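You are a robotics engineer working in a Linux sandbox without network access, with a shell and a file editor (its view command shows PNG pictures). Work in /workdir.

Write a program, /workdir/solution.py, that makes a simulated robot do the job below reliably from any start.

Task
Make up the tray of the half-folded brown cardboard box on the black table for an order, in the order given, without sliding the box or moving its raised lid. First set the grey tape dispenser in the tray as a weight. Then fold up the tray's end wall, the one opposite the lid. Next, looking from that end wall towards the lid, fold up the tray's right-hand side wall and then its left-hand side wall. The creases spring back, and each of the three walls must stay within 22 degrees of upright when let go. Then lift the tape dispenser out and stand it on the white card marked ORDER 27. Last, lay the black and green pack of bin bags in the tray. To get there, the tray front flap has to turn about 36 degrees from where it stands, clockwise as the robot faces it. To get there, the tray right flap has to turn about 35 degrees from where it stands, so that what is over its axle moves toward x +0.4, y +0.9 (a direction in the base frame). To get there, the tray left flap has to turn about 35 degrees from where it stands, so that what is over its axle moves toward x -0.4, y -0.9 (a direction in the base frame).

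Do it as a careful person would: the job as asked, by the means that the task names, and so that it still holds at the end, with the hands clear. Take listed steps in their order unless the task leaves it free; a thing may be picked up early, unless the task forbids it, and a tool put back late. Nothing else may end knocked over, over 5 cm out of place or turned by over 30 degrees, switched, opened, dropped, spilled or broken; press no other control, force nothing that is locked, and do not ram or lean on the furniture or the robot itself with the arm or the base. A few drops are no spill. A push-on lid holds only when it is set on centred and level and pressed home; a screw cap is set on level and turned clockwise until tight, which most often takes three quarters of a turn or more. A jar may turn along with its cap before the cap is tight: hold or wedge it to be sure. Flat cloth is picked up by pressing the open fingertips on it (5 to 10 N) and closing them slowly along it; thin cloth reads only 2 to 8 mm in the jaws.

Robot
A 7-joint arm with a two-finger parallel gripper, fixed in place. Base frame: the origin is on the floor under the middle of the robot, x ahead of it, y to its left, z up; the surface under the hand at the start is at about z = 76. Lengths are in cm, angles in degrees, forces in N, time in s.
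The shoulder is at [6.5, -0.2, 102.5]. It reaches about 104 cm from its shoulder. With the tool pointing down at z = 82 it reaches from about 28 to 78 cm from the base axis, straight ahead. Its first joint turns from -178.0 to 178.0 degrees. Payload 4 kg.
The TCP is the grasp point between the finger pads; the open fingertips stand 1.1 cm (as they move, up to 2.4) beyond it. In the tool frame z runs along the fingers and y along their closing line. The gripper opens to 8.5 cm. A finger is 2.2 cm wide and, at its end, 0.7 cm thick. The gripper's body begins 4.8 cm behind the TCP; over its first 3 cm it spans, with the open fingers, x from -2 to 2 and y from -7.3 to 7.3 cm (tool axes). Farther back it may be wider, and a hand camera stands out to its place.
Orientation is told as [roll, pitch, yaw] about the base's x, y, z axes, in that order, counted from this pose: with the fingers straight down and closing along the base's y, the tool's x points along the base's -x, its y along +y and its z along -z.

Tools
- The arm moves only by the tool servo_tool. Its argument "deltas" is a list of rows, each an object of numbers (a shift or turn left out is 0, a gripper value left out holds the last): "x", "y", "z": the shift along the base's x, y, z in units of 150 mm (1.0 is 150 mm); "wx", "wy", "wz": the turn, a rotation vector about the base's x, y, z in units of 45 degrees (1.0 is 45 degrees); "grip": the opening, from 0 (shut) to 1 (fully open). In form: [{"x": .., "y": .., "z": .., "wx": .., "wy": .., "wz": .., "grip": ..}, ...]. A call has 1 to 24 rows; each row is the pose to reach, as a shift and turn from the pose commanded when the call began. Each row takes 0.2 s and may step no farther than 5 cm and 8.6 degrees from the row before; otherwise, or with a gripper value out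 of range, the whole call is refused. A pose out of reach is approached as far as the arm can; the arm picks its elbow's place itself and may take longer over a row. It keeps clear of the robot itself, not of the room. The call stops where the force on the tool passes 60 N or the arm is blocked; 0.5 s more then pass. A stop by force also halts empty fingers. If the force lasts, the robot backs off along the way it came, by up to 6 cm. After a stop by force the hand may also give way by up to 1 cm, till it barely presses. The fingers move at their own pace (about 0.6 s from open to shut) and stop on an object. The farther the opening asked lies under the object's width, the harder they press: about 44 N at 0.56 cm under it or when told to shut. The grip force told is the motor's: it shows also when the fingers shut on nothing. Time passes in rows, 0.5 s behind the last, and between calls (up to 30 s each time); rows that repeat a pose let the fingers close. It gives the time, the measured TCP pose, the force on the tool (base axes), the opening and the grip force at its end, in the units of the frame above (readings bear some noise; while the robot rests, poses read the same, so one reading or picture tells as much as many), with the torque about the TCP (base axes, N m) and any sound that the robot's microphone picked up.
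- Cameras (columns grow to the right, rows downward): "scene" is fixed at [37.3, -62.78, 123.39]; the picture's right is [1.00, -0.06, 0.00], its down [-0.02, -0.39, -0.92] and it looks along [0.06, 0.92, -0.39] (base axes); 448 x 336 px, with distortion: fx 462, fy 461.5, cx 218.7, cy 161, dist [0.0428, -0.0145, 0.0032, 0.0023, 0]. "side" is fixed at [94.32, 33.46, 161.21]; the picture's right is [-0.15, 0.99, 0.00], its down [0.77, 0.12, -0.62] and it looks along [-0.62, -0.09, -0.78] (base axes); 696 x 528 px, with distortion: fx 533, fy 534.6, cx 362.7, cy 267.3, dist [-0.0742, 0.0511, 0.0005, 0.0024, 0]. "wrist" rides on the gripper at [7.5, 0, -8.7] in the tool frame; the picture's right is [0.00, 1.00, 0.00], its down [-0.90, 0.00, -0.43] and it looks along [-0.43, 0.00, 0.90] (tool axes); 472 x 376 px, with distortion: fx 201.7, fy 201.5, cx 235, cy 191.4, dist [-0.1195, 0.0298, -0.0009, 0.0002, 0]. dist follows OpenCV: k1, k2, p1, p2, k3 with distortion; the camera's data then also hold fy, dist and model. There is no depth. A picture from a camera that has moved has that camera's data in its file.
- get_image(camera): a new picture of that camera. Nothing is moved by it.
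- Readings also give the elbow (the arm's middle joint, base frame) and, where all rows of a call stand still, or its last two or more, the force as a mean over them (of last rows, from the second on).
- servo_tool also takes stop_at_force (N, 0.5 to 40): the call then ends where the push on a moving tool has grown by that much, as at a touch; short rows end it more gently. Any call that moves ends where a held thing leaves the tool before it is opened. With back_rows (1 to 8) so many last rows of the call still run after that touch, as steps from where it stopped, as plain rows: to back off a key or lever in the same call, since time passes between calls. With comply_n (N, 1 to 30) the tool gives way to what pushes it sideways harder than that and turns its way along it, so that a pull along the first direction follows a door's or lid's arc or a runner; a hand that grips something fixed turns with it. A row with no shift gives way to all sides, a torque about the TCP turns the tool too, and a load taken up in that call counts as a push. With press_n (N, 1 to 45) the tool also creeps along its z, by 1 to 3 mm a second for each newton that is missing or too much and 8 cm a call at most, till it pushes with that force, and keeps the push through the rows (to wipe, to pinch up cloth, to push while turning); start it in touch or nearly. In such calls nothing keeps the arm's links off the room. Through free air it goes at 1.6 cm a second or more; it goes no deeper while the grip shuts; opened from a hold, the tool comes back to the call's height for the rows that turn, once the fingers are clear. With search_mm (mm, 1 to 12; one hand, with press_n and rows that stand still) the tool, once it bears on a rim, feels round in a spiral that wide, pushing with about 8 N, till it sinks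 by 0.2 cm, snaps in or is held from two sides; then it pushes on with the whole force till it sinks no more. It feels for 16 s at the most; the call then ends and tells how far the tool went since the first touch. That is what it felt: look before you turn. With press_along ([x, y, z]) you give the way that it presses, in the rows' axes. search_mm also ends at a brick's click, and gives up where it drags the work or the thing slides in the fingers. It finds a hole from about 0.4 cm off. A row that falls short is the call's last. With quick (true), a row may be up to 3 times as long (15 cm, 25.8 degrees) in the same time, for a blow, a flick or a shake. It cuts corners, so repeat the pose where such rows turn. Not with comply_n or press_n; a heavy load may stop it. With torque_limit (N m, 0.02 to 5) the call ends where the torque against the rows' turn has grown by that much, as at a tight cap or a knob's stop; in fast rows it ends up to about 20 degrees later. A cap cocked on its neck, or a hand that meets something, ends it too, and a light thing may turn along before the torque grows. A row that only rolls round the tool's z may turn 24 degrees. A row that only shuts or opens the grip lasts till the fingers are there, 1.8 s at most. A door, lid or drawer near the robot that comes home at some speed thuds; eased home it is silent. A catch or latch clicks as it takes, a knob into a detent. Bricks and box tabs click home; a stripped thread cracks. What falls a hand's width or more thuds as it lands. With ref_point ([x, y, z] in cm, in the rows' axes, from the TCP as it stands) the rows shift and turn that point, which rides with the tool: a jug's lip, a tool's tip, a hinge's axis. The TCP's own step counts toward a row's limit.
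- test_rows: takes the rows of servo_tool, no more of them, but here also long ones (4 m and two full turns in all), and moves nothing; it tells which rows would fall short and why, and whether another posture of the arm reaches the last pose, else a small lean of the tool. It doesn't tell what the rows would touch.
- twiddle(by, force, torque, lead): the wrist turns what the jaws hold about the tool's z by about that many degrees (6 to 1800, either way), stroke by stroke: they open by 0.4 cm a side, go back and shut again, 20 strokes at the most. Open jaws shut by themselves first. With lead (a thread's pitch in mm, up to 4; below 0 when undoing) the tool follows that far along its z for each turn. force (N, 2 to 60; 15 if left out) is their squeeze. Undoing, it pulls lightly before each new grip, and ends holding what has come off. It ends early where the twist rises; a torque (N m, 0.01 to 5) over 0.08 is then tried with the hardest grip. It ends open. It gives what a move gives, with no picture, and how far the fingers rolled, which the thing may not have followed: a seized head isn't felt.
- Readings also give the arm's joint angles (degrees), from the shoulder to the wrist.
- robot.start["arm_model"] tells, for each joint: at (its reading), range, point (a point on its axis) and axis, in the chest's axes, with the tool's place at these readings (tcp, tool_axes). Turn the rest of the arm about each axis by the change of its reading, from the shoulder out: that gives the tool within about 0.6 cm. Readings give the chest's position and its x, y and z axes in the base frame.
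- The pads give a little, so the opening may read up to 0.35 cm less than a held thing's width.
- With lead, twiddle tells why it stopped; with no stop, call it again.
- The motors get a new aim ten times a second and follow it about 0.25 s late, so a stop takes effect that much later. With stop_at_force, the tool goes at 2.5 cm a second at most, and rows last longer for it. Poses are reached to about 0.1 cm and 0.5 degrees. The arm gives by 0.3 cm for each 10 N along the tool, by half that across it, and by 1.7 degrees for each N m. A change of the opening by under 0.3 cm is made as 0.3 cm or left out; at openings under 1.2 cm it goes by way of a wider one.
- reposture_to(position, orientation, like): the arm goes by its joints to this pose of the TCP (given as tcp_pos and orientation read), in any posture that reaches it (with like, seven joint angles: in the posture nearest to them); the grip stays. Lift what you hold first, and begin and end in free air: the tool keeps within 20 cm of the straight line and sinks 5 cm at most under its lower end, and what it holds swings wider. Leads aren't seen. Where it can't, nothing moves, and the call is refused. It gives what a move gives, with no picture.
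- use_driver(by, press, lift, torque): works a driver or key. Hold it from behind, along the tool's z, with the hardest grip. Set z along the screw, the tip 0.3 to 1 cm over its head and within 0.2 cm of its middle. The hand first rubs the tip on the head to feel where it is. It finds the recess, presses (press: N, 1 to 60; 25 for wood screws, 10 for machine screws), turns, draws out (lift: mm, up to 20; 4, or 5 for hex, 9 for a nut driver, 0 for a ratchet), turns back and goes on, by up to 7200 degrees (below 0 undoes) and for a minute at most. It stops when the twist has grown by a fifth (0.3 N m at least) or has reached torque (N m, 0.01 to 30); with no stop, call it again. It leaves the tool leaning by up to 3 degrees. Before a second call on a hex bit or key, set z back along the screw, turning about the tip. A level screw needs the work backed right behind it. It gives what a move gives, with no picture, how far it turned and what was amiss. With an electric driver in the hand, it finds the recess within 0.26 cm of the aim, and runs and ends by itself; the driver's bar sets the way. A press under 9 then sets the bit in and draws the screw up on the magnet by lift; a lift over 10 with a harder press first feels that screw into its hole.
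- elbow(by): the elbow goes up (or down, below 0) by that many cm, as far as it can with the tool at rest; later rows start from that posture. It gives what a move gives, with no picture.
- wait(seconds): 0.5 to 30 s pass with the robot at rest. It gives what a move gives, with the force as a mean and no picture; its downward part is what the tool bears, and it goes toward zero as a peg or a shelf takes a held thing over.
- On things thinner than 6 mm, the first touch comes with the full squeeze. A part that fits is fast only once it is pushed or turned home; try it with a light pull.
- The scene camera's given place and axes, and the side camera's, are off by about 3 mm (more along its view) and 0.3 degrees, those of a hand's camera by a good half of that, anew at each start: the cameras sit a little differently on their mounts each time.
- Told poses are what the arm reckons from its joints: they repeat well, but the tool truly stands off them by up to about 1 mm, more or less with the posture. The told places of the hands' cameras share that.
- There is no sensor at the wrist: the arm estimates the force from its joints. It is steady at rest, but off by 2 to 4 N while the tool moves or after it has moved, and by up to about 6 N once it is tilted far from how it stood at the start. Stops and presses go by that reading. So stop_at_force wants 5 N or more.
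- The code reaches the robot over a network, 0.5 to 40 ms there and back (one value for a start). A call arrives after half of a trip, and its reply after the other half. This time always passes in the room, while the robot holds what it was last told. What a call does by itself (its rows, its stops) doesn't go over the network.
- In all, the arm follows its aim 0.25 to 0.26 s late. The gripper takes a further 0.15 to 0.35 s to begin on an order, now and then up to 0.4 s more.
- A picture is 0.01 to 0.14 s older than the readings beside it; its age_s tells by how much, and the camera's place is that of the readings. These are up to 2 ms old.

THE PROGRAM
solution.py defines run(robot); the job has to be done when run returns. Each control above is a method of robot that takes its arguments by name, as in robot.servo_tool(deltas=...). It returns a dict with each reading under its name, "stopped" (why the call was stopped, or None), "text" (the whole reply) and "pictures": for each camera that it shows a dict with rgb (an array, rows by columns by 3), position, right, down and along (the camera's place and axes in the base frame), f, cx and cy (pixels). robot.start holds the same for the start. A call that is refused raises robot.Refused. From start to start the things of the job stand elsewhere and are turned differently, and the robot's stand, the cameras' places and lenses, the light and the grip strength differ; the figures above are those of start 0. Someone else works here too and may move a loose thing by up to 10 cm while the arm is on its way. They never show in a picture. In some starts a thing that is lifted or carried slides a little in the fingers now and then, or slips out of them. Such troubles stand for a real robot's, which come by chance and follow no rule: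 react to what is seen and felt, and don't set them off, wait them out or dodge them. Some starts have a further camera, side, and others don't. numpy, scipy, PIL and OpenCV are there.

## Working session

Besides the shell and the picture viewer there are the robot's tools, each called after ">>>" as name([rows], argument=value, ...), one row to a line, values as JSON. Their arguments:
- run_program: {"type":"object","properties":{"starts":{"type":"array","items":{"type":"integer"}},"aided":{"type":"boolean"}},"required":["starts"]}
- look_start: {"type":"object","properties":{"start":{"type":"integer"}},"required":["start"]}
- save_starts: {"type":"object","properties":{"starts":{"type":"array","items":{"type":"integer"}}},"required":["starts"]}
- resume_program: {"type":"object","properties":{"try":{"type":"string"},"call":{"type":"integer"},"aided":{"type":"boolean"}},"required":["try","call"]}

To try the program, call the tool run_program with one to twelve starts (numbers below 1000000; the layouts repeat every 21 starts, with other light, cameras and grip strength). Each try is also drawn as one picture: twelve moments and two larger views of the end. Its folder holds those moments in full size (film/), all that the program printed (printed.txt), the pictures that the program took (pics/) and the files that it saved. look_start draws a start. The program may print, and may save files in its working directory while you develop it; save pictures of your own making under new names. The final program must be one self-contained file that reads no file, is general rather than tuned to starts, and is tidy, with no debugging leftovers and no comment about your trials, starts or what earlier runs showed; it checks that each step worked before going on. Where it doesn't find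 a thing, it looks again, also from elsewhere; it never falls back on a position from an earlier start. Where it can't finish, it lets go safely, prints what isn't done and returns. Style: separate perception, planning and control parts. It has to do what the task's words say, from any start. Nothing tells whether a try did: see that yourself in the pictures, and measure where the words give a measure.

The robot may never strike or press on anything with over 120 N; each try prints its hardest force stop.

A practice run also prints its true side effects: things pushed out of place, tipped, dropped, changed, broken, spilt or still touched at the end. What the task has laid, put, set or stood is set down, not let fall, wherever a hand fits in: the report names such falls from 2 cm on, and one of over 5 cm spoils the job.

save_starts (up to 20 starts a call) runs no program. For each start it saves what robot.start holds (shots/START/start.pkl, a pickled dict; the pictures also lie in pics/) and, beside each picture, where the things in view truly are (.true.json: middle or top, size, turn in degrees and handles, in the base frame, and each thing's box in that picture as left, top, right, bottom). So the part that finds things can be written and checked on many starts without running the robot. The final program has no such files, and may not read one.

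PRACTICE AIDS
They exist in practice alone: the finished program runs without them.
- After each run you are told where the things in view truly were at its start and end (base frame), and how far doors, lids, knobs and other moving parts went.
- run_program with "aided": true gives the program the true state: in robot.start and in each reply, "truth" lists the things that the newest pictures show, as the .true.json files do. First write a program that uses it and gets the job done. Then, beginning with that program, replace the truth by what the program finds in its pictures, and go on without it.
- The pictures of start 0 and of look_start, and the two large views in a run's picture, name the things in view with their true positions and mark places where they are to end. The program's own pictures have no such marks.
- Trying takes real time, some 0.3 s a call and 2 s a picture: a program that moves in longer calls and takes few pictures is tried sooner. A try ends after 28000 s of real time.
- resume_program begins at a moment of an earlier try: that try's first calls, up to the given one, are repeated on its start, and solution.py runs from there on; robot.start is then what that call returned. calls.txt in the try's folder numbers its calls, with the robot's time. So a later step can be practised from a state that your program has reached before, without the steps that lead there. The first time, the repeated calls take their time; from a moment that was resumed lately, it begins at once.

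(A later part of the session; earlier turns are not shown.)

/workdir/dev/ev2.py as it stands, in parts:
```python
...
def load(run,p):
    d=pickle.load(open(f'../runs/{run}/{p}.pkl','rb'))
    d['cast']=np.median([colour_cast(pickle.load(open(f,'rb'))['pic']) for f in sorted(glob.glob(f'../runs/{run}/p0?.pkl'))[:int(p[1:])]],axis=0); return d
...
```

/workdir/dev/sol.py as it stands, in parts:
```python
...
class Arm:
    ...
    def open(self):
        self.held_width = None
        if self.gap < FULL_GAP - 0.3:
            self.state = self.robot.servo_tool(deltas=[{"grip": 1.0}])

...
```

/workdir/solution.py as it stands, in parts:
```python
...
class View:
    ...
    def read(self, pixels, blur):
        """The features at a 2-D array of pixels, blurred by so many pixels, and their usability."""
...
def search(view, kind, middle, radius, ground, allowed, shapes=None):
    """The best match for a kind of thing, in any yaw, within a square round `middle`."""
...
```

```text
truly, at the start (base frame, cm): tape dispenser middle [64.3, -0.7, 79.6], turned 45.0 degrees; half-folded box middle [44.5, 23.4, 76.1], turned -25.0 degrees; tray front flap middle [32.5, 29.0, 78.4], turned to 54.0 degrees (shut 90.0, open 0.0); tray right flap middle [38.9, 12.5, 78.4], turned to 55.0 degrees (shut 90.0, open 0.0); tray left flap middle [49.2, 34.6, 78.4], turned to 55.0 degrees (shut 90.0, open 0.0); order card middle [20.5, 41.7, 76.1], turned 45.0 degrees; roll of bin bags middle [22.7, 62.2, 78.6], turned 45.0 degrees; lid right corner tab middle [55.9, 6.1, 100.7], turned to 85.4 degrees (shut 85.0, open 0.0); lid right flap middle [54.6, 5.1, 88.5], turned to 73.0 degrees (shut 73.0, open 0.0); lid front flap middle [61.2, 15.6, 100.0], turned to 74.0 degrees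 (shut 74.0, open 0.0); lid top flap middle [62.3, 15.1, 87.4], turned to 82.0 degrees (shut 82.0, open 0.0); lid right back tab middle [52.6, 5.6, 77.6], turned to 87.7 degrees (shut 88.0, open 0.0); lid left corner tab middle [65.1, 25.8, 100.7], turned to 85.4 degrees (shut 85.0, open 0.0); lid back flap middle [57.9, 17.1, 76.1], turned to -0.0 degrees (shut 98.0, open 0.0); lid left flap middle [65.0, 27.4, 88.5], turned to 73.0 degrees (shut 73.0, open 0.0); cardboard scrap middle [77.2, -16.1, 76.1], turned -45.0 degrees
truly, at the end (base frame, cm): tape dispenser middle [20.2, 41.3, 79.8], turned 45.0 degrees; half-folded box middle [44.5, 23.3, 76.1], turned -25.0 degrees; tray front flap middle [33.5, 28.4, 78.8], turned to 79.5 degrees (shut 90.0, open 0.0); tray right flap middle [39.5, 13.7, 78.9], turned to 84.8 degrees (shut 90.0, open 0.0); tray left flap middle [48.5, 33.0, 78.9], turned to 92.6 degrees (shut 90.0, open 0.0); order card middle [20.5, 41.8, 76.1], turned 45.0 degrees; roll of bin bags middle [44.8, 22.5, 78.8], turned -26.0 degrees; lid front flap middle [61.2, 15.5, 100.0], turned to 74.0 degrees (shut 74.0, open 0.0); lid right corner tab middle [55.8, 6.0, 100.7], turned to 85.4 degrees (shut 85.0, open 0.0); lid left corner tab middle [65.0, 25.8, 100.7], turned to 85.4 degrees (shut 85.0, open 0.0); lid right flap middle [54.6, 5.1, 88.5], turned to 73.0 degrees (shut 73.0, open 0.0); lid top flap middle [62.2, 15.0, 87.4], turned to 82.0 degrees (shut 82.0, open 0.0); lid left flap middle [64.9, 27.3, 88.5], turned to 73.0 degrees (shut 73.0, open 0.0); tray right corner tab middle [30.6, 19.1, 79.7], turned to 114.4 degrees (shut 90.0, open 0.0); tray left corner tab middle [38.5, 36.4, 79.7], turned to 126.5 degrees (shut 90.0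, open 0.0); lid right back tab middle [52.6, 5.5, 77.6], turned to 87.7 degrees (shut 88.0, open 0.0)
truly, parts that move: tray front flap turns from 90 (shut) to 0 (open) degrees: 54 at the start, 53.9 to 101.6 on the way, 79.5 at the end; tray right flap turns from 90 (shut) to 0 (open) degrees: 55 at the start, 54.9 to 102.9 on the way, 84.8 at the end; tray left flap turns from 90 (shut) to 0 (open) degrees: 55 at the start, 54.9 to 110.6 on the way, 92.6 at the end; lid right corner tab turns from 85 (shut) to 0 (open) degrees: 85.4 at the start, 85.4 to 85.4 on the way, 85.4 at the end; lid right flap turns from 73 (shut) to 0 (open) degrees: 73 at the start, 73 to 73 on the way, 73 at the end; lid front flap turns from 74 (shut) to 0 (open) degrees: 74 at the start, 74 to 74 on the way, 74 at the end; lid top flap turns from 82 (shut) to 0 (open) degrees: 82 at the start, 82 to 82 on the way, 82 at the end; lid right back tab turns from 88 (shut) to 0 (open) degrees: 87.7 at the start, 87.7 to 87.7 on the way, 87.7 at the end
Trying again: the pack of bin bags is not where it was.
Trying again: the thing slipped out of the fingers.
Done.

start 154: the program ran to its end; ended at 252 s after 112 calls; force stops 0; side effects: none; picture: runs/039_start154/film.png
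truly, at the start (base frame, cm): tape dispenser middle [82.0, 2.9, 79.6], turned 45.0 degrees; half-folded box middle [62.2, 26.9, 76.1], turned -25.0 degrees; tray front flap middle [50.2, 32.5, 78.4], turned to 54.0 degrees (shut 90.0, open 0.0); tray right flap middle [56.6, 16.1, 78.4], turned to 55.0 degrees (shut 90.0, open 0.0); tray left flap middle [66.9, 38.2, 78.4], turned to 55.0 degrees (shut 90.0, open 0.0); order card middle [38.2, 45.3, 76.1], turned 45.0 degrees; roll of bin bags middle [40.4, 65.7, 78.6], turned 45.0 degrees; lid right corner tab middle [73.5, 9.6, 100.7], turned to 85.4 degrees (shut 85.0, open 0.0); tray right corner tab middle [46.5, 22.6, 79.8], turned to 81.0 degrees (shut 90.0, open 0.0); lid right flap middle [72.3, 8.7, 88.5], turned to 73.0 degrees (shut 73.0, open 0.0); lid front flap middle [78.9, 19.1, 100.0], turned to 74.0 degrees (shut 74.0, open 0.0); lid right back tab middle [70.3, 9.1, 77.6], turned to 87.7 degrees (shut 88.0, open 0.0); lid top flap middle [79.9, 18.6, 87.4], turned to 82.0 degrees (shut 82.0, open 0.0)
truly, at the end (base frame, cm): tape dispenser middle [37.9, 44.7, 79.8], turned -135.0 degrees; half-folded box middle [62.2, 26.9, 76.1], turned -25.0 degrees; tray front flap middle [51.2, 32.0, 78.8], turned to 79.7 degrees (shut 90.0, open 0.0); tray right flap middle [57.2, 17.4, 78.9], turned to 87.6 degrees (shut 90.0, open 0.0); tray left flap middle [66.2, 36.7, 78.9], turned to 89.0 degrees (shut 90.0, open 0.0); order card middle [38.1, 45.3, 76.1], turned 45.0 degrees; roll of bin bags middle [62.3, 27.0, 78.8], turned -25.0 degrees; lid right corner tab middle [73.5, 9.6, 100.7], turned to 85.4 degrees (shut 85.0, open 0.0); tray right corner tab middle [48.3, 22.8, 79.7], turned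 to 119.6 degrees (shut 90.0, open 0.0); lid front flap middle [78.9, 19.1, 100.0], turned to 74.0 degrees (shut 74.0, open 0.0); lid right flap middle [72.3, 8.6, 88.5], turned to 73.0 degrees (shut 73.0, open 0.0); tray left corner tab middle [56.3, 40.1, 79.7], turned to 120.8 degrees (shut 90.0, open 0.0); lid left corner tab middle [82.7, 29.3, 100.7], turned to 85.4 degrees (shut 85.0, open 0.0); lid top flap middle [79.9, 18.6, 87.4], turned to 82.0 degrees (shut 82.0, open 0.0)
truly, parts that move: tray front flap turns from 90 (shut) to 0 (open) degrees: 54 at the start, 53.9 to 101.4 on the way, 79.7 at the end; tray right flap turns from 90 (shut) to 0 (open) degrees: 55 at the start, 54.9 to 105.6 on the way, 87.6 at the end; tray left flap turns from 90 (shut) to 0 (open) degrees: 55 at the start, 54.9 to 106.9 on the way, 89 at the end; lid right corner tab turns from 85 (shut) to 0 (open) degrees: 85.4 at the start, 85.4 to 85.4 on the way, 85.4 at the end; tray right corner tab turns from 90 (shut) to 0 (open) degrees: 81 at the start, 81 to 137.7 on the way, 119.6 at the end; lid right flap turns from 73 (shut) to 0 (open) degrees: 73 at the start, 73 to 73 on the way, 73 at the end; lid front flap turns from 74 (shut) to 0 (open) degrees: 74 at the start, 74 to 74 on the way, 74 at the end; lid right back tab turns from 88 (shut) to 0 (open) degrees: 87.7 at the start, 87.7 to 87.7 on the way, 87.7 at the end
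Done.

start 155: the program ran to its end; ended at 236 s after 112 calls; force stops 0; side effects: none; picture: runs/039_start155/film.png
truly, at the start (base frame, cm): tape dispenser middle [67.9, 2.8, 79.6], turned 45.0 degrees; half-folded box middle [48.1, 26.9, 76.1], turned -25.0 degrees; tray front flap middle [36.0, 32.5, 78.4], turned to 54.0 degrees (shut 90.0, open 0.0); tray right flap middle [42.5, 16.0, 78.4], turned to 55.0 degrees (shut 90.0, open 0.0); tray left flap middle [52.8, 38.1, 78.4], turned to 55.0 degrees (shut 90.0, open 0.0); order card middle [24.0, 45.3, 76.1], turned 45.0 degrees; roll of bin bags middle [26.2, 65.7, 78.6], turned 45.0 degrees; tray right corner tab middle [32.4, 22.6, 79.8], turned to 81.0 degrees (shut 90.0, open 0.0); tray left corner tab middle [41.4, 42.1, 79.7], turned to 64.0 degrees (shut 90.0, open 0.0); box lid middle [-1.7, 75.0, 106.5], turned to -0.0 degrees (shut 0.0, open 98.0); takeaway box middle [-1.9, 74.7, 104.6], turned -138.0 degrees; box lid middle [-1.8, 75.5, 100.1], turned to -0.0 degrees (shut 0.0, open 98.0); takeaway box middle [-2.2, 75.2, 98.2], turned -139.0 degrees; box lid middle [-2.6, 76.0, 93.6], turned to -0.0 degrees (shut 0.0, open 98.0); takeaway box middle [-3.8, 76.3, 111.1], turned -139.0 degrees; box lid middle [-3.5, 76.5, 112.9], turned to -0.0 degrees (shut 0.0, open 98.0)
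truly, at the end (base frame, cm): tape dispenser middle [23.9, 45.1, 79.8], turned 45.0 degrees; half-folded box middle [48.1, 26.9, 76.1], turned -25.0 degrees; tray front flap middle [37.2, 32.0, 78.9], turned to 83.0 degrees (shut 90.0, open 0.0); tray right flap middle [43.1, 17.4, 78.9], turned to 88.9 degrees (shut 90.0, open 0.0); tray left flap middle [52.2, 36.8, 78.9], turned to 88.7 degrees (shut 90.0, open 0.0); order card middle [24.0, 45.4, 76.1], turned 45.0 degrees; roll of bin bags middle [48.4, 26.9, 78.8], turned -25.0 degrees; lid right corner tab middle [59.4, 9.6, 100.7], turned to 85.4 degrees (shut 85.0, open 0.0); lid front flap middle [64.7, 19.1, 100.0], turned to 74.0 degrees (shut 74.0, open 0.0); lid left corner tab middle [68.6, 29.3, 100.7], turned to 85.4 degrees (shut 85.0, open 0.0); lid right flap middle [58.1, 8.7, 88.5], turned to 73.0 degrees (shut 73.0, open 0.0); tray right corner tab middle [34.4, 23.0, 79.7], turned to 125.6 degrees (shut 90.0, open 0.0); lid top flap middle [65.8, 18.6, 87.4], turned to 82.0 degrees (shut 82.0, open 0.0); tray left corner tab middle [42.3, 40.0, 79.7], turned to 125.2 degrees (shut 90.0, open 0.0); lid left flap middle [68.5, 30.9, 88.5], turned to 73.0 degrees (shut 73.0, open 0.0); lid right back tab middle [56.2, 9.1, 77.6], turned to 87.7 degrees (shut 88.0, open 0.0)
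truly, parts that move: tray front flap turns from 90 (shut) to 0 (open) degrees: 54 at the start, 53.9 to 105.2 on the way, 83 at the end; tray right flap turns from 90 (shut) to 0 (open) degrees: 55 at the start, 54.9 to 106.7 on the way, 88.9 at the end; tray left flap turns from 90 (shut) to 0 (open) degrees: 55 at the start, 54.9 to 106.5 on the way, 88.7 at the end; tray right corner tab turns from 90 (shut) to 0 (open) degrees: 81 at the start, 81 to 143.5 on the way, 125.6 at the end; tray left corner tab turns from 90 (shut) to 0 (open) degrees: 64 at the start, 64 to 143.1 on the way, 125.2 at the end; box lid turns from 0 (shut) to 98 (open) degrees: -0 at the start, -0 to -0 on the way, -0 at the end; box lid turns from 0 (shut) to 98 (open) degrees: -0 at the start, -0 to -0 on the way, -0 at the end; box lid turns from 0 (shut) to 98 (open) degrees: -0 at the start, -0 to -0 on the way, -0 at the end
Done.

start 156: the program ran to its end; ended at 384 s after 183 calls; force stops 0; side effects: none; picture: runs/039_start156/film.png
truly, at the start (base frame, cm): tape dispenser middle [82.0, 2.9, 79.6], turned 45.0 degrees; half-folded box middle [62.2, 26.9, 76.1], turned -25.0 degrees; tray front flap middle [50.2, 32.5, 78.4], turned to 54.0 degrees (shut 90.0, open 0.0); tray right flap middle [56.6, 16.1, 78.4], turned to 55.0 degrees (shut 90.0, open 0.0); tray left flap middle [66.9, 38.2, 78.4], turned to 55.0 degrees (shut 90.0, open 0.0); order card middle [38.2, 45.3, 76.1], turned 45.0 degrees; roll of bin bags middle [40.4, 65.7, 78.6], turned 45.0 degrees; tray right corner tab middle [46.5, 22.6, 79.8], turned to 81.0 degrees (shut 90.0, open 0.0); lid right corner tab middle [73.5, 9.6, 100.7], turned to 85.4 degrees (shut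 85.0, open 0.0); lid right flap middle [72.3, 8.7, 88.5], turned to 73.0 degrees (shut 73.0, open 0.0); lid front flap middle [78.9, 19.1, 100.0], turned to 74.0 degrees (shut 74.0, open 0.0); lid right back tab middle [70.3, 9.1, 77.6], turned to 87.7 degrees (shut 88.0, open 0.0)
truly, at the end (base frame, cm): tape dispenser middle [37.9, 45.2, 79.8], turned -135.0 degrees; half-folded box middle [62.3, 26.9, 76.1], turned -25.0 degrees; tray front flap middle [51.3, 31.9, 78.8], turned to 80.1 degrees (shut 90.0, open 0.0); tray right flap middle [57.4, 17.3, 78.9], turned to 86.6 degrees (shut 90.0, open 0.0); tray left flap middle [66.3, 36.8, 78.9], turned to 87.3 degrees (shut 90.0, open 0.0); order card middle [38.2, 45.3, 76.1], turned 45.0 degrees; roll of bin bags middle [63.1, 28.0, 78.8], turned -25.0 degrees; lid right corner tab middle [73.8, 9.7, 100.7], turned to 85.4 degrees (shut 85.0, open 0.0); tray right corner tab middle [48.5, 22.7, 79.7], turned to 117.5 degrees (shut 90.0, open 0.0); lid front flap middle [79.1, 19.3, 100.0], turned to 74.0 degrees (shut 74.0, open 0.0); lid right flap middle [72.6, 8.7, 88.5], turned to 73.0 degrees (shut 73.0, open 0.0); tray left corner tab middle [56.4, 40.1, 79.7], turned to 118.5 degrees (shut 90.0, open 0.0); lid left corner tab middle [82.9, 29.5, 100.7], turned to 85.4 degrees (shut 85.0, open 0.0)
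truly, parts that move: tray front flap turns from 90 (shut) to 0 (open) degrees: 54 at the start, 53.9 to 101.6 on the way, 80.1 at the end; tray right flap turns from 90 (shut) to 0 (open) degrees: 55 at the start, 54.9 to 105.2 on the way, 86.6 at the end; tray left flap turns from 90 (shut) to 0 (open) degrees: 55 at the start, 54.9 to 106 on the way, 87.3 at the end; tray right corner tab turns from 90 (shut) to 0 (open) degrees: 81 at the start, -0.1 to 136.1 on the way, 117.5 at the end; lid right corner tab turns from 85 (shut) to 0 (open) degrees: 85.4 at the start, 85.4 to 85.4 on the way, 85.4 at the end; lid right flap turns from 73 (shut) to 0 (open) degrees: 73 at the start, 73 to 73 on the way, 73 at the end; lid front flap turns from 74 (shut) to 0 (open) degrees: 74 at the start, 74 to 74 on the way, 74 at the end; lid right back tab turns from 88 (shut) to 0 (open) degrees: 87.7 at the start, 87.7 to 87.7 on the way, 87.7 at the end
Trying again: the thing slipped out of the fingers.
Trying again: the thing slipped out of the fingers.
Trying again: the thing slipped out of the fingers.
Done.

start 157: the program ran to its end; ended at 230 s after 112 calls; force stops 0; side effects: none; picture: runs/039_start157/film.png
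truly, at the start (base frame, cm): tape dispenser middle [64.3, 6.4, 79.6], turned 45.0 degrees; half-folded box middle [44.5, 30.4, 76.1], turned -25.0 degrees; tray front flap middle [32.5, 36.0, 78.4], turned to 54.0 degrees (shut 90.0, open 0.0); tray right flap middle [38.9, 19.6, 78.4], turned to 55.0 degrees (shut 90.0, open 0.0); tray left flap middle [49.2, 41.7, 78.4], turned to 55.0 degrees (shut 90.0, open 0.0); order card middle [20.5, 48.8, 76.1], turned 45.0 degrees; roll of bin bags middle [22.7, 69.2, 78.6], turned 45.0 degrees; lid right corner tab middle [55.9, 13.1, 100.7], turned to 85.4 degrees (shut 85.0, open 0.0); lid front flap middle [61.2, 22.7, 100.0], turned to 74.0 degrees (shut 74.0, open 0.0); lid right flap middle [54.6, 12.2, 88.5], turned to 73.0 degrees (shut 73.0, open 0.0); lid top flap middle [62.3, 22.2, 87.4], turned to 82.0 degrees (shut 82.0, open 0.0); lid left corner tab middle [65.1, 32.9, 100.7], turned to 85.4 degrees (shut 85.0, open 0.0); lid right back tab middle [52.6, 12.6, 77.6], turned to 87.7 degrees (shut 88.0, open 0.0); tray right corner tab middle [28.8, 26.1, 79.8], turned to 81.0 degrees (shut 90.0, open 0.0); lid left flap middle [65.0, 34.4, 88.5], turned to 73.0 degrees (shut 73.0, open 0.0); lid back flap middle [57.9, 24.2, 76.1], turned to -0.0 degrees (shut 98.0, open 0.0)
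truly, at the end (base frame, cm): tape dispenser middle [20.5, 48.8, 79.8], turned 44.0 degrees; half-folded box middle [44.5, 30.4, 76.1], turned -25.0 degrees; tray front flap middle [33.4, 35.6, 78.8], turned to 76.0 degrees (shut 90.0, open 0.0); tray right flap middle [39.6, 20.9, 78.9], turned to 88.0 degrees (shut 90.0, open 0.0); tray left flap middle [48.6, 40.3, 78.9], turned to 88.9 degrees (shut 90.0, open 0.0); order card middle [20.5, 48.9, 76.1], turned 45.0 degrees; roll of bin bags middle [44.6, 30.4, 78.8], turned -25.0 degrees; lid right corner tab middle [55.9, 13.1, 100.7], turned to 85.4 degrees (shut 85.0, open 0.0); lid front flap middle [61.2, 22.7, 100.0], turned to 74.0 degrees (shut 74.0, open 0.0); lid left corner tab middle [65.1, 32.9, 100.7], turned to 85.4 degrees (shut 85.0, open 0.0); lid right flap middle [54.6, 12.2, 88.5], turned to 73.0 degrees (shut 73.0, open 0.0); tray right corner tab middle [30.4, 26.4, 79.8], turned to 116.5 degrees (shut 90.0, open 0.0); lid top flap middle [62.2, 22.2, 87.4], turned to 82.0 degrees (shut 82.0, open 0.0); lid left flap middle [65.0, 34.4, 88.5], turned to 73.0 degrees (shut 73.0, open 0.0); tray left corner tab middle [38.5, 43.8, 79.8], turned to 116.9 degrees (shut 90.0, open 0.0); lid right back tab middle [52.6, 12.6, 77.6], turned to 87.7 degrees (shut 88.0, open 0.0)
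truly, parts that move: tray front flap turns from 90 (shut) to 0 (open) degrees: 54 at the start, 53.9 to 98 on the way, 76 at the end; tray right flap turns from 90 (shut) to 0 (open) degrees: 55 at the start, 54.9 to 106 on the way, 88 at the end; tray left flap turns from 90 (shut) to 0 (open) degrees: 55 at the start, 54.9 to 106.7 on the way, 88.9 at the end; lid right corner tab turns from 85 (shut) to 0 (open) degrees: 85.4 at the start, 85.4 to 85.4 on the way, 85.4 at the end; lid front flap turns from 74 (shut) to 0 (open) degrees: 74 at the start, 74 to 74 on the way, 74 at the end; lid right flap turns from 73 (shut) to 0 (open) degrees: 73 at the start, 73 to 73 on the way, 73 at the end; lid top flap turns from 82 (shut) to 0 (open) degrees: 82 at the start, 82 to 82 on the way, 82 at the end; lid left corner tab turns from 85 (shut) to 0 (open) degrees: 85.4 at the start, 85.4 to 85.4 on the way, 85.4 at the end
Done.

start 158: the program ran to its end; ended at 257 s after 122 calls; force stops 0; side effects: none; picture: runs/039_start158/film.png
truly, at the start (base frame, cm): tape dispenser middle [64.3, -0.7, 79.6], turned 45.0 degrees; half-folded box middle [44.5, 23.4, 76.1], turned -25.0 degrees; tray front flap middle [32.5, 29.0, 78.4], turned to 54.0 degrees (shut 90.0, open 0.0); tray right flap middle [38.9, 12.5, 78.4], turned to 55.0 degrees (shut 90.0, open 0.0); tray left flap middle [49.2, 34.6, 78.4], turned to 55.0 degrees (shut 90.0, open 0.0); order card middle [20.5, 41.7, 76.1], turned 45.0 degrees; roll of bin bags middle [22.7, 62.2, 78.6], turned 45.0 degrees; tray left corner tab middle [37.8, 38.6, 79.7], turned to 64.0 degrees (shut 90.0, open 0.0); tray right corner tab middle [28.8, 19.0, 79.8], turned to 81.0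 degrees (shut 90.0, open 0.0); lid left corner tab middle [65.1, 25.8, 100.7], turned to 85.4 degrees (shut 85.0, open 0.0); lid front flap middle [61.2, 15.6, 100.0], turned to 74.0 degrees (shut 74.0, open 0.0); lid left flap middle [65.0, 27.4, 88.5], turned to 73.0 degrees (shut 73.0, open 0.0); lid right corner tab middle [55.9, 6.1, 100.7], turned to 85.4 degrees (shut 85.0, open 0.0); kitchen roll pack middle [59.7, 60.1, 106.0], turned -46.0 degrees; lid right flap middle [54.6, 5.1, 88.5], turned to 73.0 degrees (shut 73.0, open 0.0); lid top flap middle [62.3, 15.1, 87.4], turned to 82.0 degrees (shut 82.0, open 0.0)
truly, at the end (base frame, cm): tape dispenser middle [20.5, 41.9, 79.8], turned 45.0 degrees; half-folded box middle [44.5, 23.3, 76.1], turned -25.0 degrees; tray front flap middle [33.6, 28.4, 78.9], turned to 82.1 degrees (shut 90.0, open 0.0); tray right flap middle [39.6, 13.9, 78.9], turned to 88.3 degrees (shut 90.0, open 0.0); tray left flap middle [48.6, 33.2, 78.9], turned to 89.9 degrees (shut 90.0, open 0.0); order card middle [20.5, 41.7, 76.1], turned 45.0 degrees; roll of bin bags middle [44.6, 23.4, 78.8], turned -25.0 degrees; lid front flap middle [61.2, 15.6, 100.0], turned to 74.0 degrees (shut 74.0, open 0.0); lid right corner tab middle [55.9, 6.0, 100.7], turned to 85.4 degrees (shut 85.0, open 0.0); lid left corner tab middle [65.1, 25.8, 100.7], turned to 85.4 degrees (shut 85.0, open 0.0); lid right flap middle [54.6, 5.1, 88.5], turned to 73.0 degrees (shut 73.0, open 0.0); lid top flap middle [62.3, 15.1, 87.4], turned to 82.0 degrees (shut 82.0, open 0.0); lid left flap middle [65.0, 27.4, 88.5], turned to 73.0 degrees (shut 73.0, open 0.0); tray right corner tab middle [30.8, 19.3, 79.7], turned to 123.1 degrees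 (shut 90.0, open 0.0); tray left corner tab middle [38.7, 36.4, 79.7], turned to 125.6 degrees (shut 90.0, open 0.0); lid back flap middle [57.9, 17.1, 76.1], turned to -0.0 degrees (shut 98.0, open 0.0)
truly, parts that move: tray front flap turns from 90 (shut) to 0 (open) degrees: 54 at the start, 53.9 to 104.2 on the way, 82.1 at the end; tray right flap turns from 90 (shut) to 0 (open) degrees: 55 at the start, 54.9 to 106.3 on the way, 88.3 at the end; tray left flap turns from 90 (shut) to 0 (open) degrees: 55 at the start, 54.9 to 107.7 on the way, 89.9 at the end; tray left corner tab turns from 90 (shut) to 0 (open) degrees: 64 at the start, 64 to 143.3 on the way, 125.6 at the end; tray right corner tab turns from 90 (shut) to 0 (open) degrees: 81 at the start, -0.1 to 141.1 on the way, 123.1 at the end; lid left corner tab turns from 85 (shut) to 0 (open) degrees: 85.4 at the start, 85.4 to 85.4 on the way, 85.4 at the end; lid front flap turns from 74 (shut) to 0 (open) degrees: 74 at the start, 74 to 74 on the way, 74 at the end; lid left flap turns from 73 (shut) to 0 (open) degrees: 73 at the start, 73 to 73 on the way, 73 at the end
Done.

start 159: the program ran to its end; ended at 239 s after 111 calls; force stops 0; side effects: none; picture: runs/039_start159/film.png
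truly, at the start (base frame, cm): tape dispenser middle [75.0, -4.2, 79.6], turned 45.0 degrees; half-folded box middle [55.1, 19.8, 76.1], turned -25.0 degrees; tray front flap middle [43.1, 25.4, 78.4], turned to 54.0 degrees (shut 90.0, open 0.0); tray right flap middle [49.6, 9.0, 78.4], turned to 55.0 degrees (shut 90.0, open 0.0); tray left flap middle [59.8, 31.1, 78.4], turned to 55.0 degrees (shut 90.0, open 0.0); order card middle [31.1, 38.2, 76.1], turned 45.0 degrees; roll of bin bags middle [33.3, 58.6, 78.6], turned 45.0 degrees; lid right corner tab middle [66.5, 2.5, 100.7], turned to 85.4 degrees (shut 85.0, open 0.0); lid front flap middle [71.8, 12.1, 100.0], turned to 74.0 degrees (shut 74.0, open 0.0); lid right flap middle [65.2, 1.6, 88.5], turned to 73.0 degrees (shut 73.0, open 0.0); lid top flap middle [72.9, 11.6, 87.4], turned to 82.0 degrees (shut 82.0, open 0.0); lid left corner tab middle [75.7, 22.3, 100.7], turned to 85.4 degrees (shut 85.0, open 0.0); lid right back tab middle [63.2, 2.0, 77.6], turned to 87.7 degrees (shut 88.0, open 0.0); tray right corner tab middle [39.5, 15.5, 79.8], turned to 81.0 degrees (shut 90.0, open 0.0); lid left flap middle [75.6, 23.8, 88.5], turned to 73.0 degrees (shut 73.0, open 0.0); lid back flap middle [68.5, 13.6, 76.1], turned to -0.0 degrees (shut 98.0, open 0.0)
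truly, at the end (base frame, cm): tape dispenser middle [30.8, 37.9, 79.8], turned -134.0 degrees; half-folded box middle [55.1, 19.8, 76.1], turned -25.0 degrees; tray front flap middle [44.0, 24.9, 78.8], turned to 77.7 degrees (shut 90.0, open 0.0); tray right flap middle [50.1, 10.2, 78.9], turned to 85.6 degrees (shut 90.0, open 0.0); tray left flap middle [59.2, 29.6, 78.9], turned to 90.1 degrees (shut 90.0, open 0.0); order card middle [31.1, 38.3, 76.1], turned 45.0 degrees; roll of bin bags middle [55.6, 19.5, 78.8], turned -25.0 degrees; lid right corner tab middle [66.5, 2.5, 100.7], turned to 85.4 degrees (shut 85.0, open 0.0); lid front flap middle [71.8, 12.0, 100.0], turned to 74.0 degrees (shut 74.0, open 0.0); lid left corner tab middle [75.7, 22.2, 100.7], turned to 85.4 degrees (shut 85.0, open 0.0); tray right corner tab middle [41.1, 15.6, 79.8], turned to 114.2 degrees (shut 90.0, open 0.0); lid right flap middle [65.2, 1.5, 88.5], turned to 73.0 degrees (shut 73.0, open 0.0); tray left corner tab middle [49.1, 33.0, 79.8], turned to 120.2 degrees (shut 90.0, open 0.0); lid top flap middle [72.9, 11.5, 87.4], turned to 82.0 degrees (shut 82.0, open 0.0); lid left flap middle [75.6, 23.8, 88.5], turned to 73.0 degrees (shut 73.0, open 0.0); lid right back tab middle [63.2, 2.0, 77.6], turned to 87.7 degrees (shut 88.0, open 0.0)
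truly, parts that move: tray front flap turns from 90 (shut) to 0 (open) degrees: 54 at the start, 53.9 to 99.8 on the way, 77.7 at the end; tray right flap turns from 90 (shut) to 0 (open) degrees: 55 at the start, 54.9 to 103.5 on the way, 85.6 at the end; tray left flap turns from 90 (shut) to 0 (open) degrees: 55 at the start, 54.9 to 107.9 on the way, 90.1 at the end; lid right corner tab turns from 85 (shut) to 0 (open) degrees: 85.4 at the start, 85.4 to 85.4 on the way, 85.4 at the end; lid front flap turns from 74 (shut) to 0 (open) degrees: 74 at the start, 74 to 74 on the way, 74 at the end; lid right flap turns from 73 (shut) to 0 (open) degrees: 73 at the start, 73 to 73 on the way, 73 at the end; lid top flap turns from 82 (shut) to 0 (open) degrees: 82 at the start, 82 to 82 on the way, 82 at the end; lid left corner tab turns from 85 (shut) to 0 (open) degrees: 85.4 at the start, 85.4 to 85.4 on the way, 85.4 at the end
Done.

start 160: the program ran to its end; ended at 256 s after 120 calls; force stops 0; side effects: none; picture: runs/039_start160/film.png
truly, at the start (base frame, cm): tape dispenser middle [67.9, -4.2, 79.6], turned 45.0 degrees; half-folded box middle [48.1, 19.8, 76.1], turned -25.0 degrees; tray front flap middle [36.0, 25.4, 78.4], turned to 54.0 degrees (shut 90.0, open 0.0); tray right flap middle [42.5, 9.0, 78.4], turned to 55.0 degrees (shut 90.0, open 0.0); tray left flap middle [52.8, 31.1, 78.4], turned to 55.0 degrees (shut 90.0, open 0.0); order card middle [24.0, 38.2, 76.1], turned 45.0 degrees; roll of bin bags middle [26.2, 58.6, 78.6], turned 45.0 degrees; lid right corner tab middle [59.4, 2.5, 100.7], turned to 85.4 degrees (shut 85.0, open 0.0); lid right flap middle [58.1, 1.6, 88.5], turned to 73.0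 degrees (shut 73.0, open 0.0); lid right back tab middle [56.2, 2.0, 77.6], turned to 87.7 degrees (shut 88.0, open 0.0); lid front flap middle [64.7, 12.0, 100.0], turned to 74.0 degrees (shut 74.0, open 0.0); lid top flap middle [65.8, 11.5, 87.4], turned to 82.0 degrees (shut 82.0, open 0.0); lid back flap middle [61.5, 13.6, 76.1], turned to -0.0 degrees (shut 98.0, open 0.0); cardboard scrap middle [80.7, -19.7, 76.1], turned -45.0 degrees; lid left corner tab middle [68.6, 22.3, 100.7], turned to 85.4 degrees (shut 85.0, open 0.0); cardboard disc middle [83.8, -14.6, 76.1], turned -45.0 degrees
truly, at the end (base frame, cm): tape dispenser middle [24.0, 38.1, 79.8], turned -135.0 degrees; half-folded box middle [48.1, 19.8, 76.1], turned -25.0 degrees; tray front flap middle [37.1, 24.9, 78.9], turned to 80.3 degrees (shut 90.0, open 0.0); tray right flap middle [43.0, 10.2, 78.9], turned to 85.6 degrees (shut 90.0, open 0.0); tray left flap middle [52.1, 29.6, 78.9], turned to 89.9 degrees (shut 90.0, open 0.0); order card middle [24.0, 38.2, 76.1], turned 45.0 degrees; roll of bin bags middle [48.2, 19.1, 78.8], turned -25.0 degrees; lid front flap middle [64.7, 12.0, 100.0], turned to 74.0 degrees (shut 74.0, open 0.0); lid right corner tab middle [59.4, 2.4, 100.7], turned to 85.4 degrees (shut 85.0, open 0.0); lid left corner tab middle [68.6, 22.2, 100.7], turned to 85.4 degrees (shut 85.0, open 0.0); lid right flap middle [58.1, 1.5, 88.5], turned to 73.0 degrees (shut 73.0, open 0.0); lid top flap middle [65.8, 11.5, 87.4], turned to 82.0 degrees (shut 82.0, open 0.0); tray right corner tab middle [34.2, 15.6, 79.7], turned to 116.3 degrees (shut 90.0, open 0.0); lid left flap middle [68.5, 23.8, 88.5], turned to 73.0 degrees (shut 73.0, open 0.0); tray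 left corner tab middle [42.2, 32.9, 79.7], turned to 123.6 degrees (shut 90.0, open 0.0); lid right back tab middle [56.1, 2.0, 77.6], turned to 87.7 degrees (shut 88.0, open 0.0)
truly, parts that move: tray front flap turns from 90 (shut) to 0 (open) degrees: 54 at the start, 53.9 to 102.6 on the way, 80.3 at the end; tray right flap turns from 90 (shut) to 0 (open) degrees: 55 at the start, 54.9 to 103.2 on the way, 85.6 at the end; tray left flap turns from 90 (shut) to 0 (open) degrees: 55 at the start, 54.9 to 107.4 on the way, 89.9 at the end; lid right corner tab turns from 85 (shut) to 0 (open) degrees: 85.4 at the start, 85.4 to 85.4 on the way, 85.4 at the end; lid right flap turns from 73 (shut) to 0 (open) degrees: 73 at the start, 73 to 73 on the way, 73 at the end; lid right back tab turns from 88 (shut) to 0 (open) degrees: 87.7 at the start, 87.7 to 87.7 on the way, 87.7 at the end; lid front flap turns from 74 (shut) to 0 (open) degrees: 74 at the start, 74 to 74 on the way, 74 at the end; lid top flap turns from 82 (shut) to 0 (open) degrees: 82 at the start, 82 to 82 on the way, 82 at the end
Trying again: the pack of bin bags is not where it was.
Done.

start 161: the program ran to its end; ended at 231 s after 112 calls; force stops 0; side effects: none; picture: runs/039_start161/film.png
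truly, at the start (base frame, cm): tape dispenser middle [64.3, 6.4, 79.6], turned 45.0 degrees; half-folded box middle [44.5, 30.4, 76.1], turned -25.0 degrees; tray front flap middle [32.5, 36.0, 78.4], turned to 54.0 degrees (shut 90.0, open 0.0); tray right flap middle [38.9, 19.6, 78.4], turned to 55.0 degrees (shut 90.0, open 0.0); tray left flap middle [49.2, 41.7, 78.4], turned to 55.0 degrees (shut 90.0, open 0.0); order card middle [20.5, 48.8, 76.1], turned 45.0 degrees; roll of bin bags middle [22.7, 69.2, 78.6], turned 45.0 degrees; lid right corner tab middle [55.9, 13.1, 100.7], turned to 85.4 degrees (shut 85.0, open 0.0); lid front flap middle [61.2, 22.7, 100.0], turned to 74.0 degrees (shut 74.0, open 0.0); lid right flap middle [54.6, 12.2, 88.5], turned to 73.0 degrees (shut 73.0, open 0.0); lid top flap middle [62.3, 22.2, 87.4], turned to 82.0 degrees (shut 82.0, open 0.0); lid left corner tab middle [65.1, 32.9, 100.7], turned to 85.4 degrees (shut 85.0, open 0.0); lid right back tab middle [52.6, 12.6, 77.6], turned to 87.7 degrees (shut 88.0, open 0.0); tray right corner tab middle [28.8, 26.1, 79.8], turned to 81.0 degrees (shut 90.0, open 0.0); lid left flap middle [65.0, 34.4, 88.5], turned to 73.0 degrees (shut 73.0, open 0.0); lid back flap middle [57.9, 24.2, 76.1], turned to -0.0 degrees (shut 98.0, open 0.0)
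truly, at the end (base frame, cm): tape dispenser middle [20.3, 48.5, 79.8], turned 45.0 degrees; half-folded box middle [44.5, 30.4, 76.1], turned -25.0 degrees; tray front flap middle [33.5, 35.5, 78.9], turned to 80.6 degrees (shut 90.0, open 0.0); tray right flap middle [39.5, 20.8, 78.9], turned to 86.4 degrees (shut 90.0, open 0.0); tray left flap middle [48.5, 40.2, 78.9], turned to 90.4 degrees (shut 90.0, open 0.0); order card middle [20.5, 48.9, 76.1], turned 45.0 degrees; roll of bin bags middle [44.7, 30.1, 78.8], turned -26.0 degrees; lid right corner tab middle [55.8, 13.1, 100.7], turned to 85.4 degrees (shut 85.0, open 0.0); lid front flap middle [61.2, 22.6, 100.0], turned to 74.0 degrees (shut 74.0, open 0.0); lid left corner tab middle [65.1, 32.8, 100.7], turned to 85.4 degrees (shut 85.0, open 0.0); lid right flap middle [54.6, 12.1, 88.5], turned to 73.0 degrees (shut 73.0, open 0.0); tray right corner tab middle [30.7, 26.3, 79.7], turned to 118.6 degrees (shut 90.0, open 0.0); lid top flap middle [62.2, 22.1, 87.4], turned to 82.0 degrees (shut 82.0, open 0.0); lid left flap middle [64.9, 34.4, 88.5], turned to 73.0 degrees (shut 73.0, open 0.0); tray left corner tab middle [38.6, 43.5, 79.7], turned to 124.3 degrees (shut 90.0, open 0.0); lid right back tab middle [52.6, 12.6, 77.6], turned to 87.7 degrees (shut 88.0, open 0.0)
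truly, parts that move: tray front flap turns from 90 (shut) to 0 (open) degrees: 54 at the start, 53.9 to 102.9 on the way, 80.6 at the end; tray right flap turns from 90 (shut) to 0 (open) degrees: 55 at the start, 54.9 to 104.3 on the way, 86.4 at the end; tray left flap turns from 90 (shut) to 0 (open) degrees: 55 at the start, 54.9 to 108.1 on the way, 90.4 at the end; lid right corner tab turns from 85 (shut) to 0 (open) degrees: 85.4 at the start, 85.4 to 85.4 on the way, 85.4 at the end; lid front flap turns from 74 (shut) to 0 (open) degrees: 74 at the start, 74 to 74 on the way, 74 at the end; lid right flap turns from 73 (shut) to 0 (open) degrees: 73 at the start, 73 to 73 on the way, 73 at the end; lid top flap turns from 82 (shut) to 0 (open) degrees: 82 at the start, 82 to 82 on the way, 82 at the end; lid left corner tab turns from 85 (shut) to 0 (open) degrees: 85.4 at the start, 85.4 to 85.4 on the way, 85.4 at the end
Done.
```

```bash
cd /workdir; python - <<'EOF'
import json,glob
from PIL import Image
rows=[]
for s in (153,160):
    fs=sorted(glob.glob(f'/workdir/runs/039_start{s}/pics/*_wrist.json'))
    P=[(f,json.load(open(f))['position']) for f in fs]
    sel=[f for f,p in P if p[1]>46 and p[2]<103]
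    print(s,[(f[-14:-11],[round(x) for x in p]) for f,p in P if f in sel]); rows.append(sel)
W,H=236,188
im=Image.new('RGB',(W*6,H*3)); k=0
for r,start in zip(rows,(0,12)):
    for j,f in enumerate(r[:12 if start==0 else 6]): im.paste(Image.open(f[:-4]+'png').resize((W,H)),(((start+j)%6)*W,((start+j)//6)*H))
im.save('view/a.png')
EOF
```

```text
153 [('112', [17, 57, 100]), ('114', [17, 57, 92]), ('122', [21, 54, 100]), ('125', [21, 54, 92]), ('128', [21, 54, 88]), ('139', [20, 55, 100]), ('142', [20, 55, 92]), ('145', [20, 55, 88])]
160 [('114', [21, 53, 100]), ('117', [21, 53, 92]), ('125', [26, 55, 100]), ('127', [27, 55, 92]), ('131', [27, 55, 88])]
```

View /workdir/view/a.png

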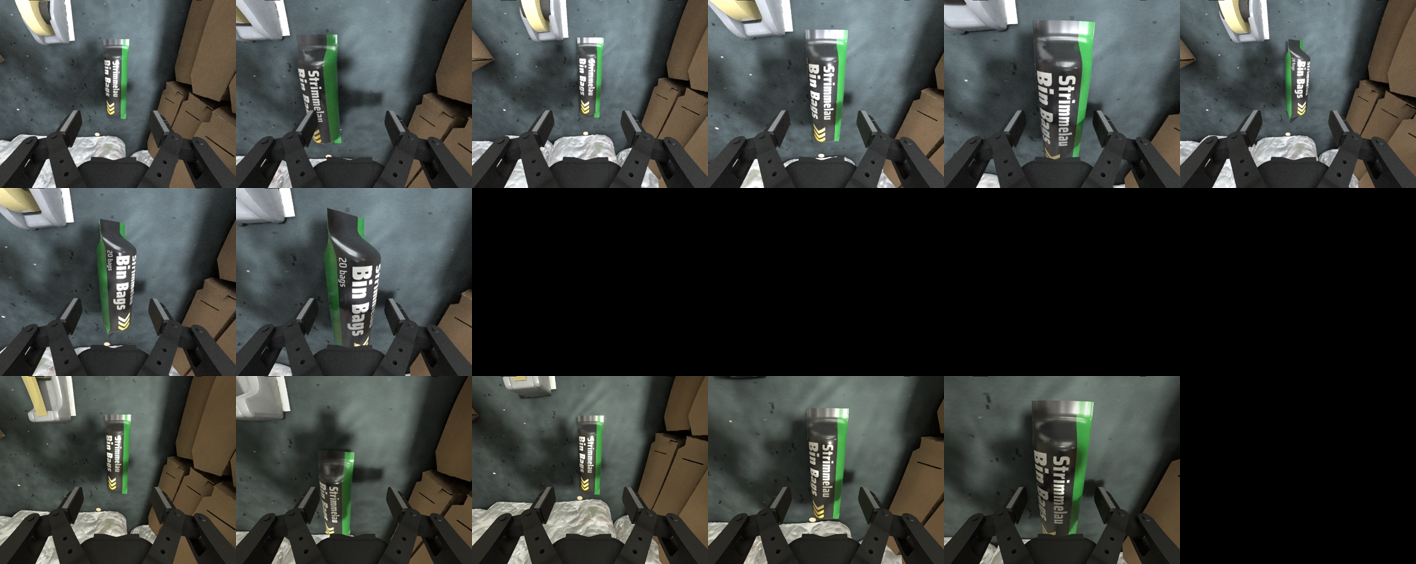

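View /workdir/runs/039_start156/film.png

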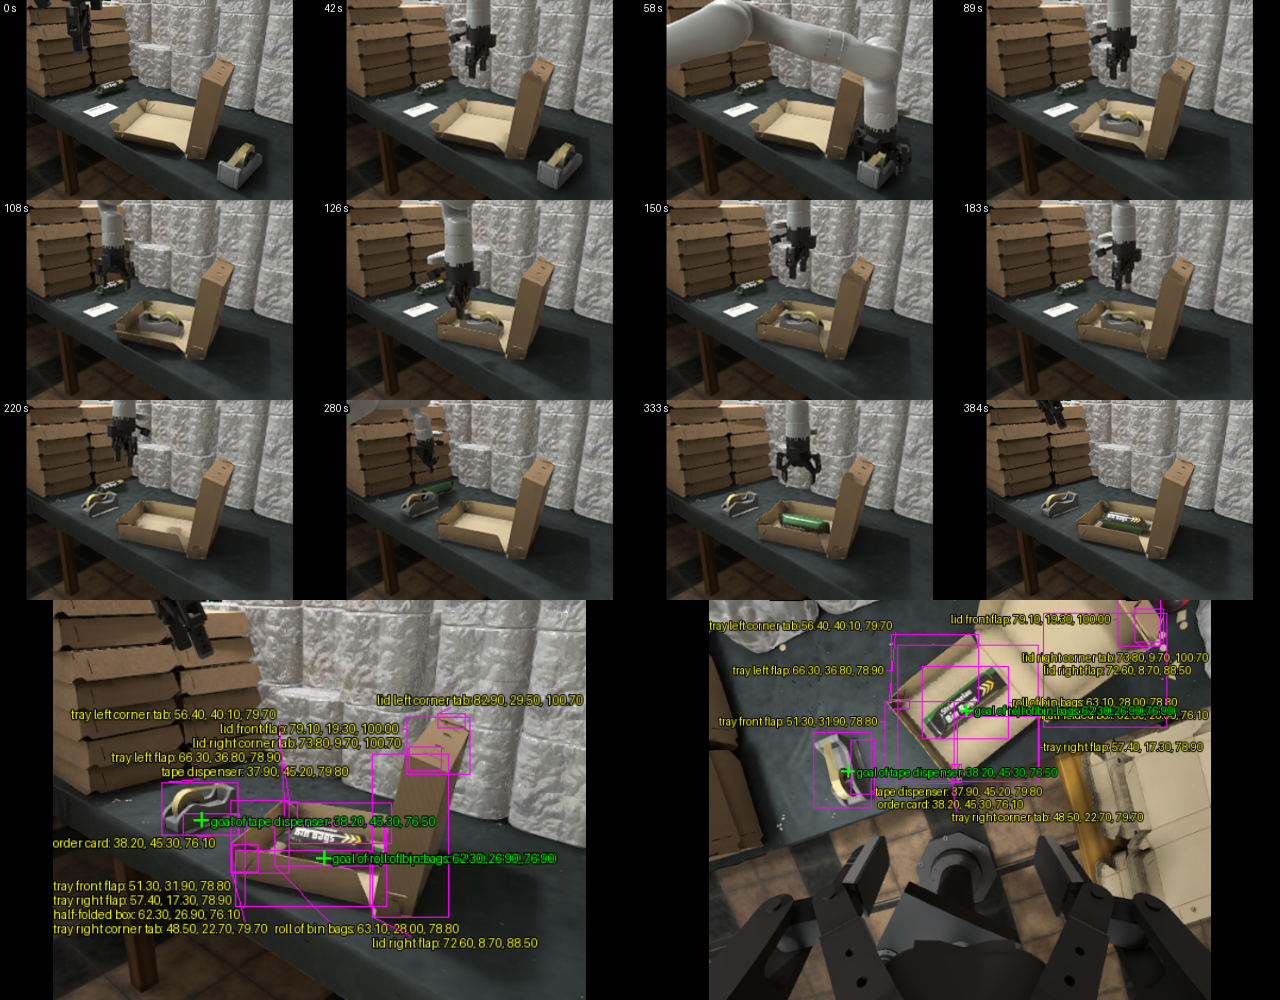

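```bash
cd /workdir && cmp solution.py dev/final_v5.py && python - <<'EOF'
import ast,re,collections
src=open('solution.py').read(); t=ast.parse(src)
print(len(src.splitlines()),'lines; triple blanks:',len(re.findall(r'\n\n\n\n',src)),'trailing ws:',len(re.findall(r' +\n',src)))
names=collections.Counter(re.findall(r'[A-Za-z_][A-Za-z_0-9]*',src))
defs=[n.name for n in ast.walk(t) if isinstance(n,(ast.FunctionDef,ast.ClassDef))]+[x.id for n in t.body if isinstance(n,ast.Assign) for x in n.targets if isinstance(x,ast.Name)]+[a.asname or a.name for n in t.body if isinstance(n,(ast.Import,ast.ImportFrom)) for a in n.names]
print('unused:',[d for d in defs if names[d]<2])
for f in ast.walk(t):
    if isinstance(f,ast.FunctionDef):
        st={n.id for n in ast.walk(f) if isinstance(n,ast.Name) and isinstance(n.ctx,ast.Store)}|{a.arg for a in f.args.args}
        ld={n.id for n in ast.walk(f) if isinstance(n,ast.Name) and isinstance(n.ctx,ast.Load)}
        u=st-ld-{'_','self'}
        if u: print(f.name,u)
print([l for l in src.splitlines() if re.search(r'\bopen\(.+\)|truth|pickle|trial|debug|TODO|earlier',l)])
EOF
```

```text
1433 lines; triple blanks: 0 trailing ws: 0
unused: ['run']
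['    def open(self):']
```

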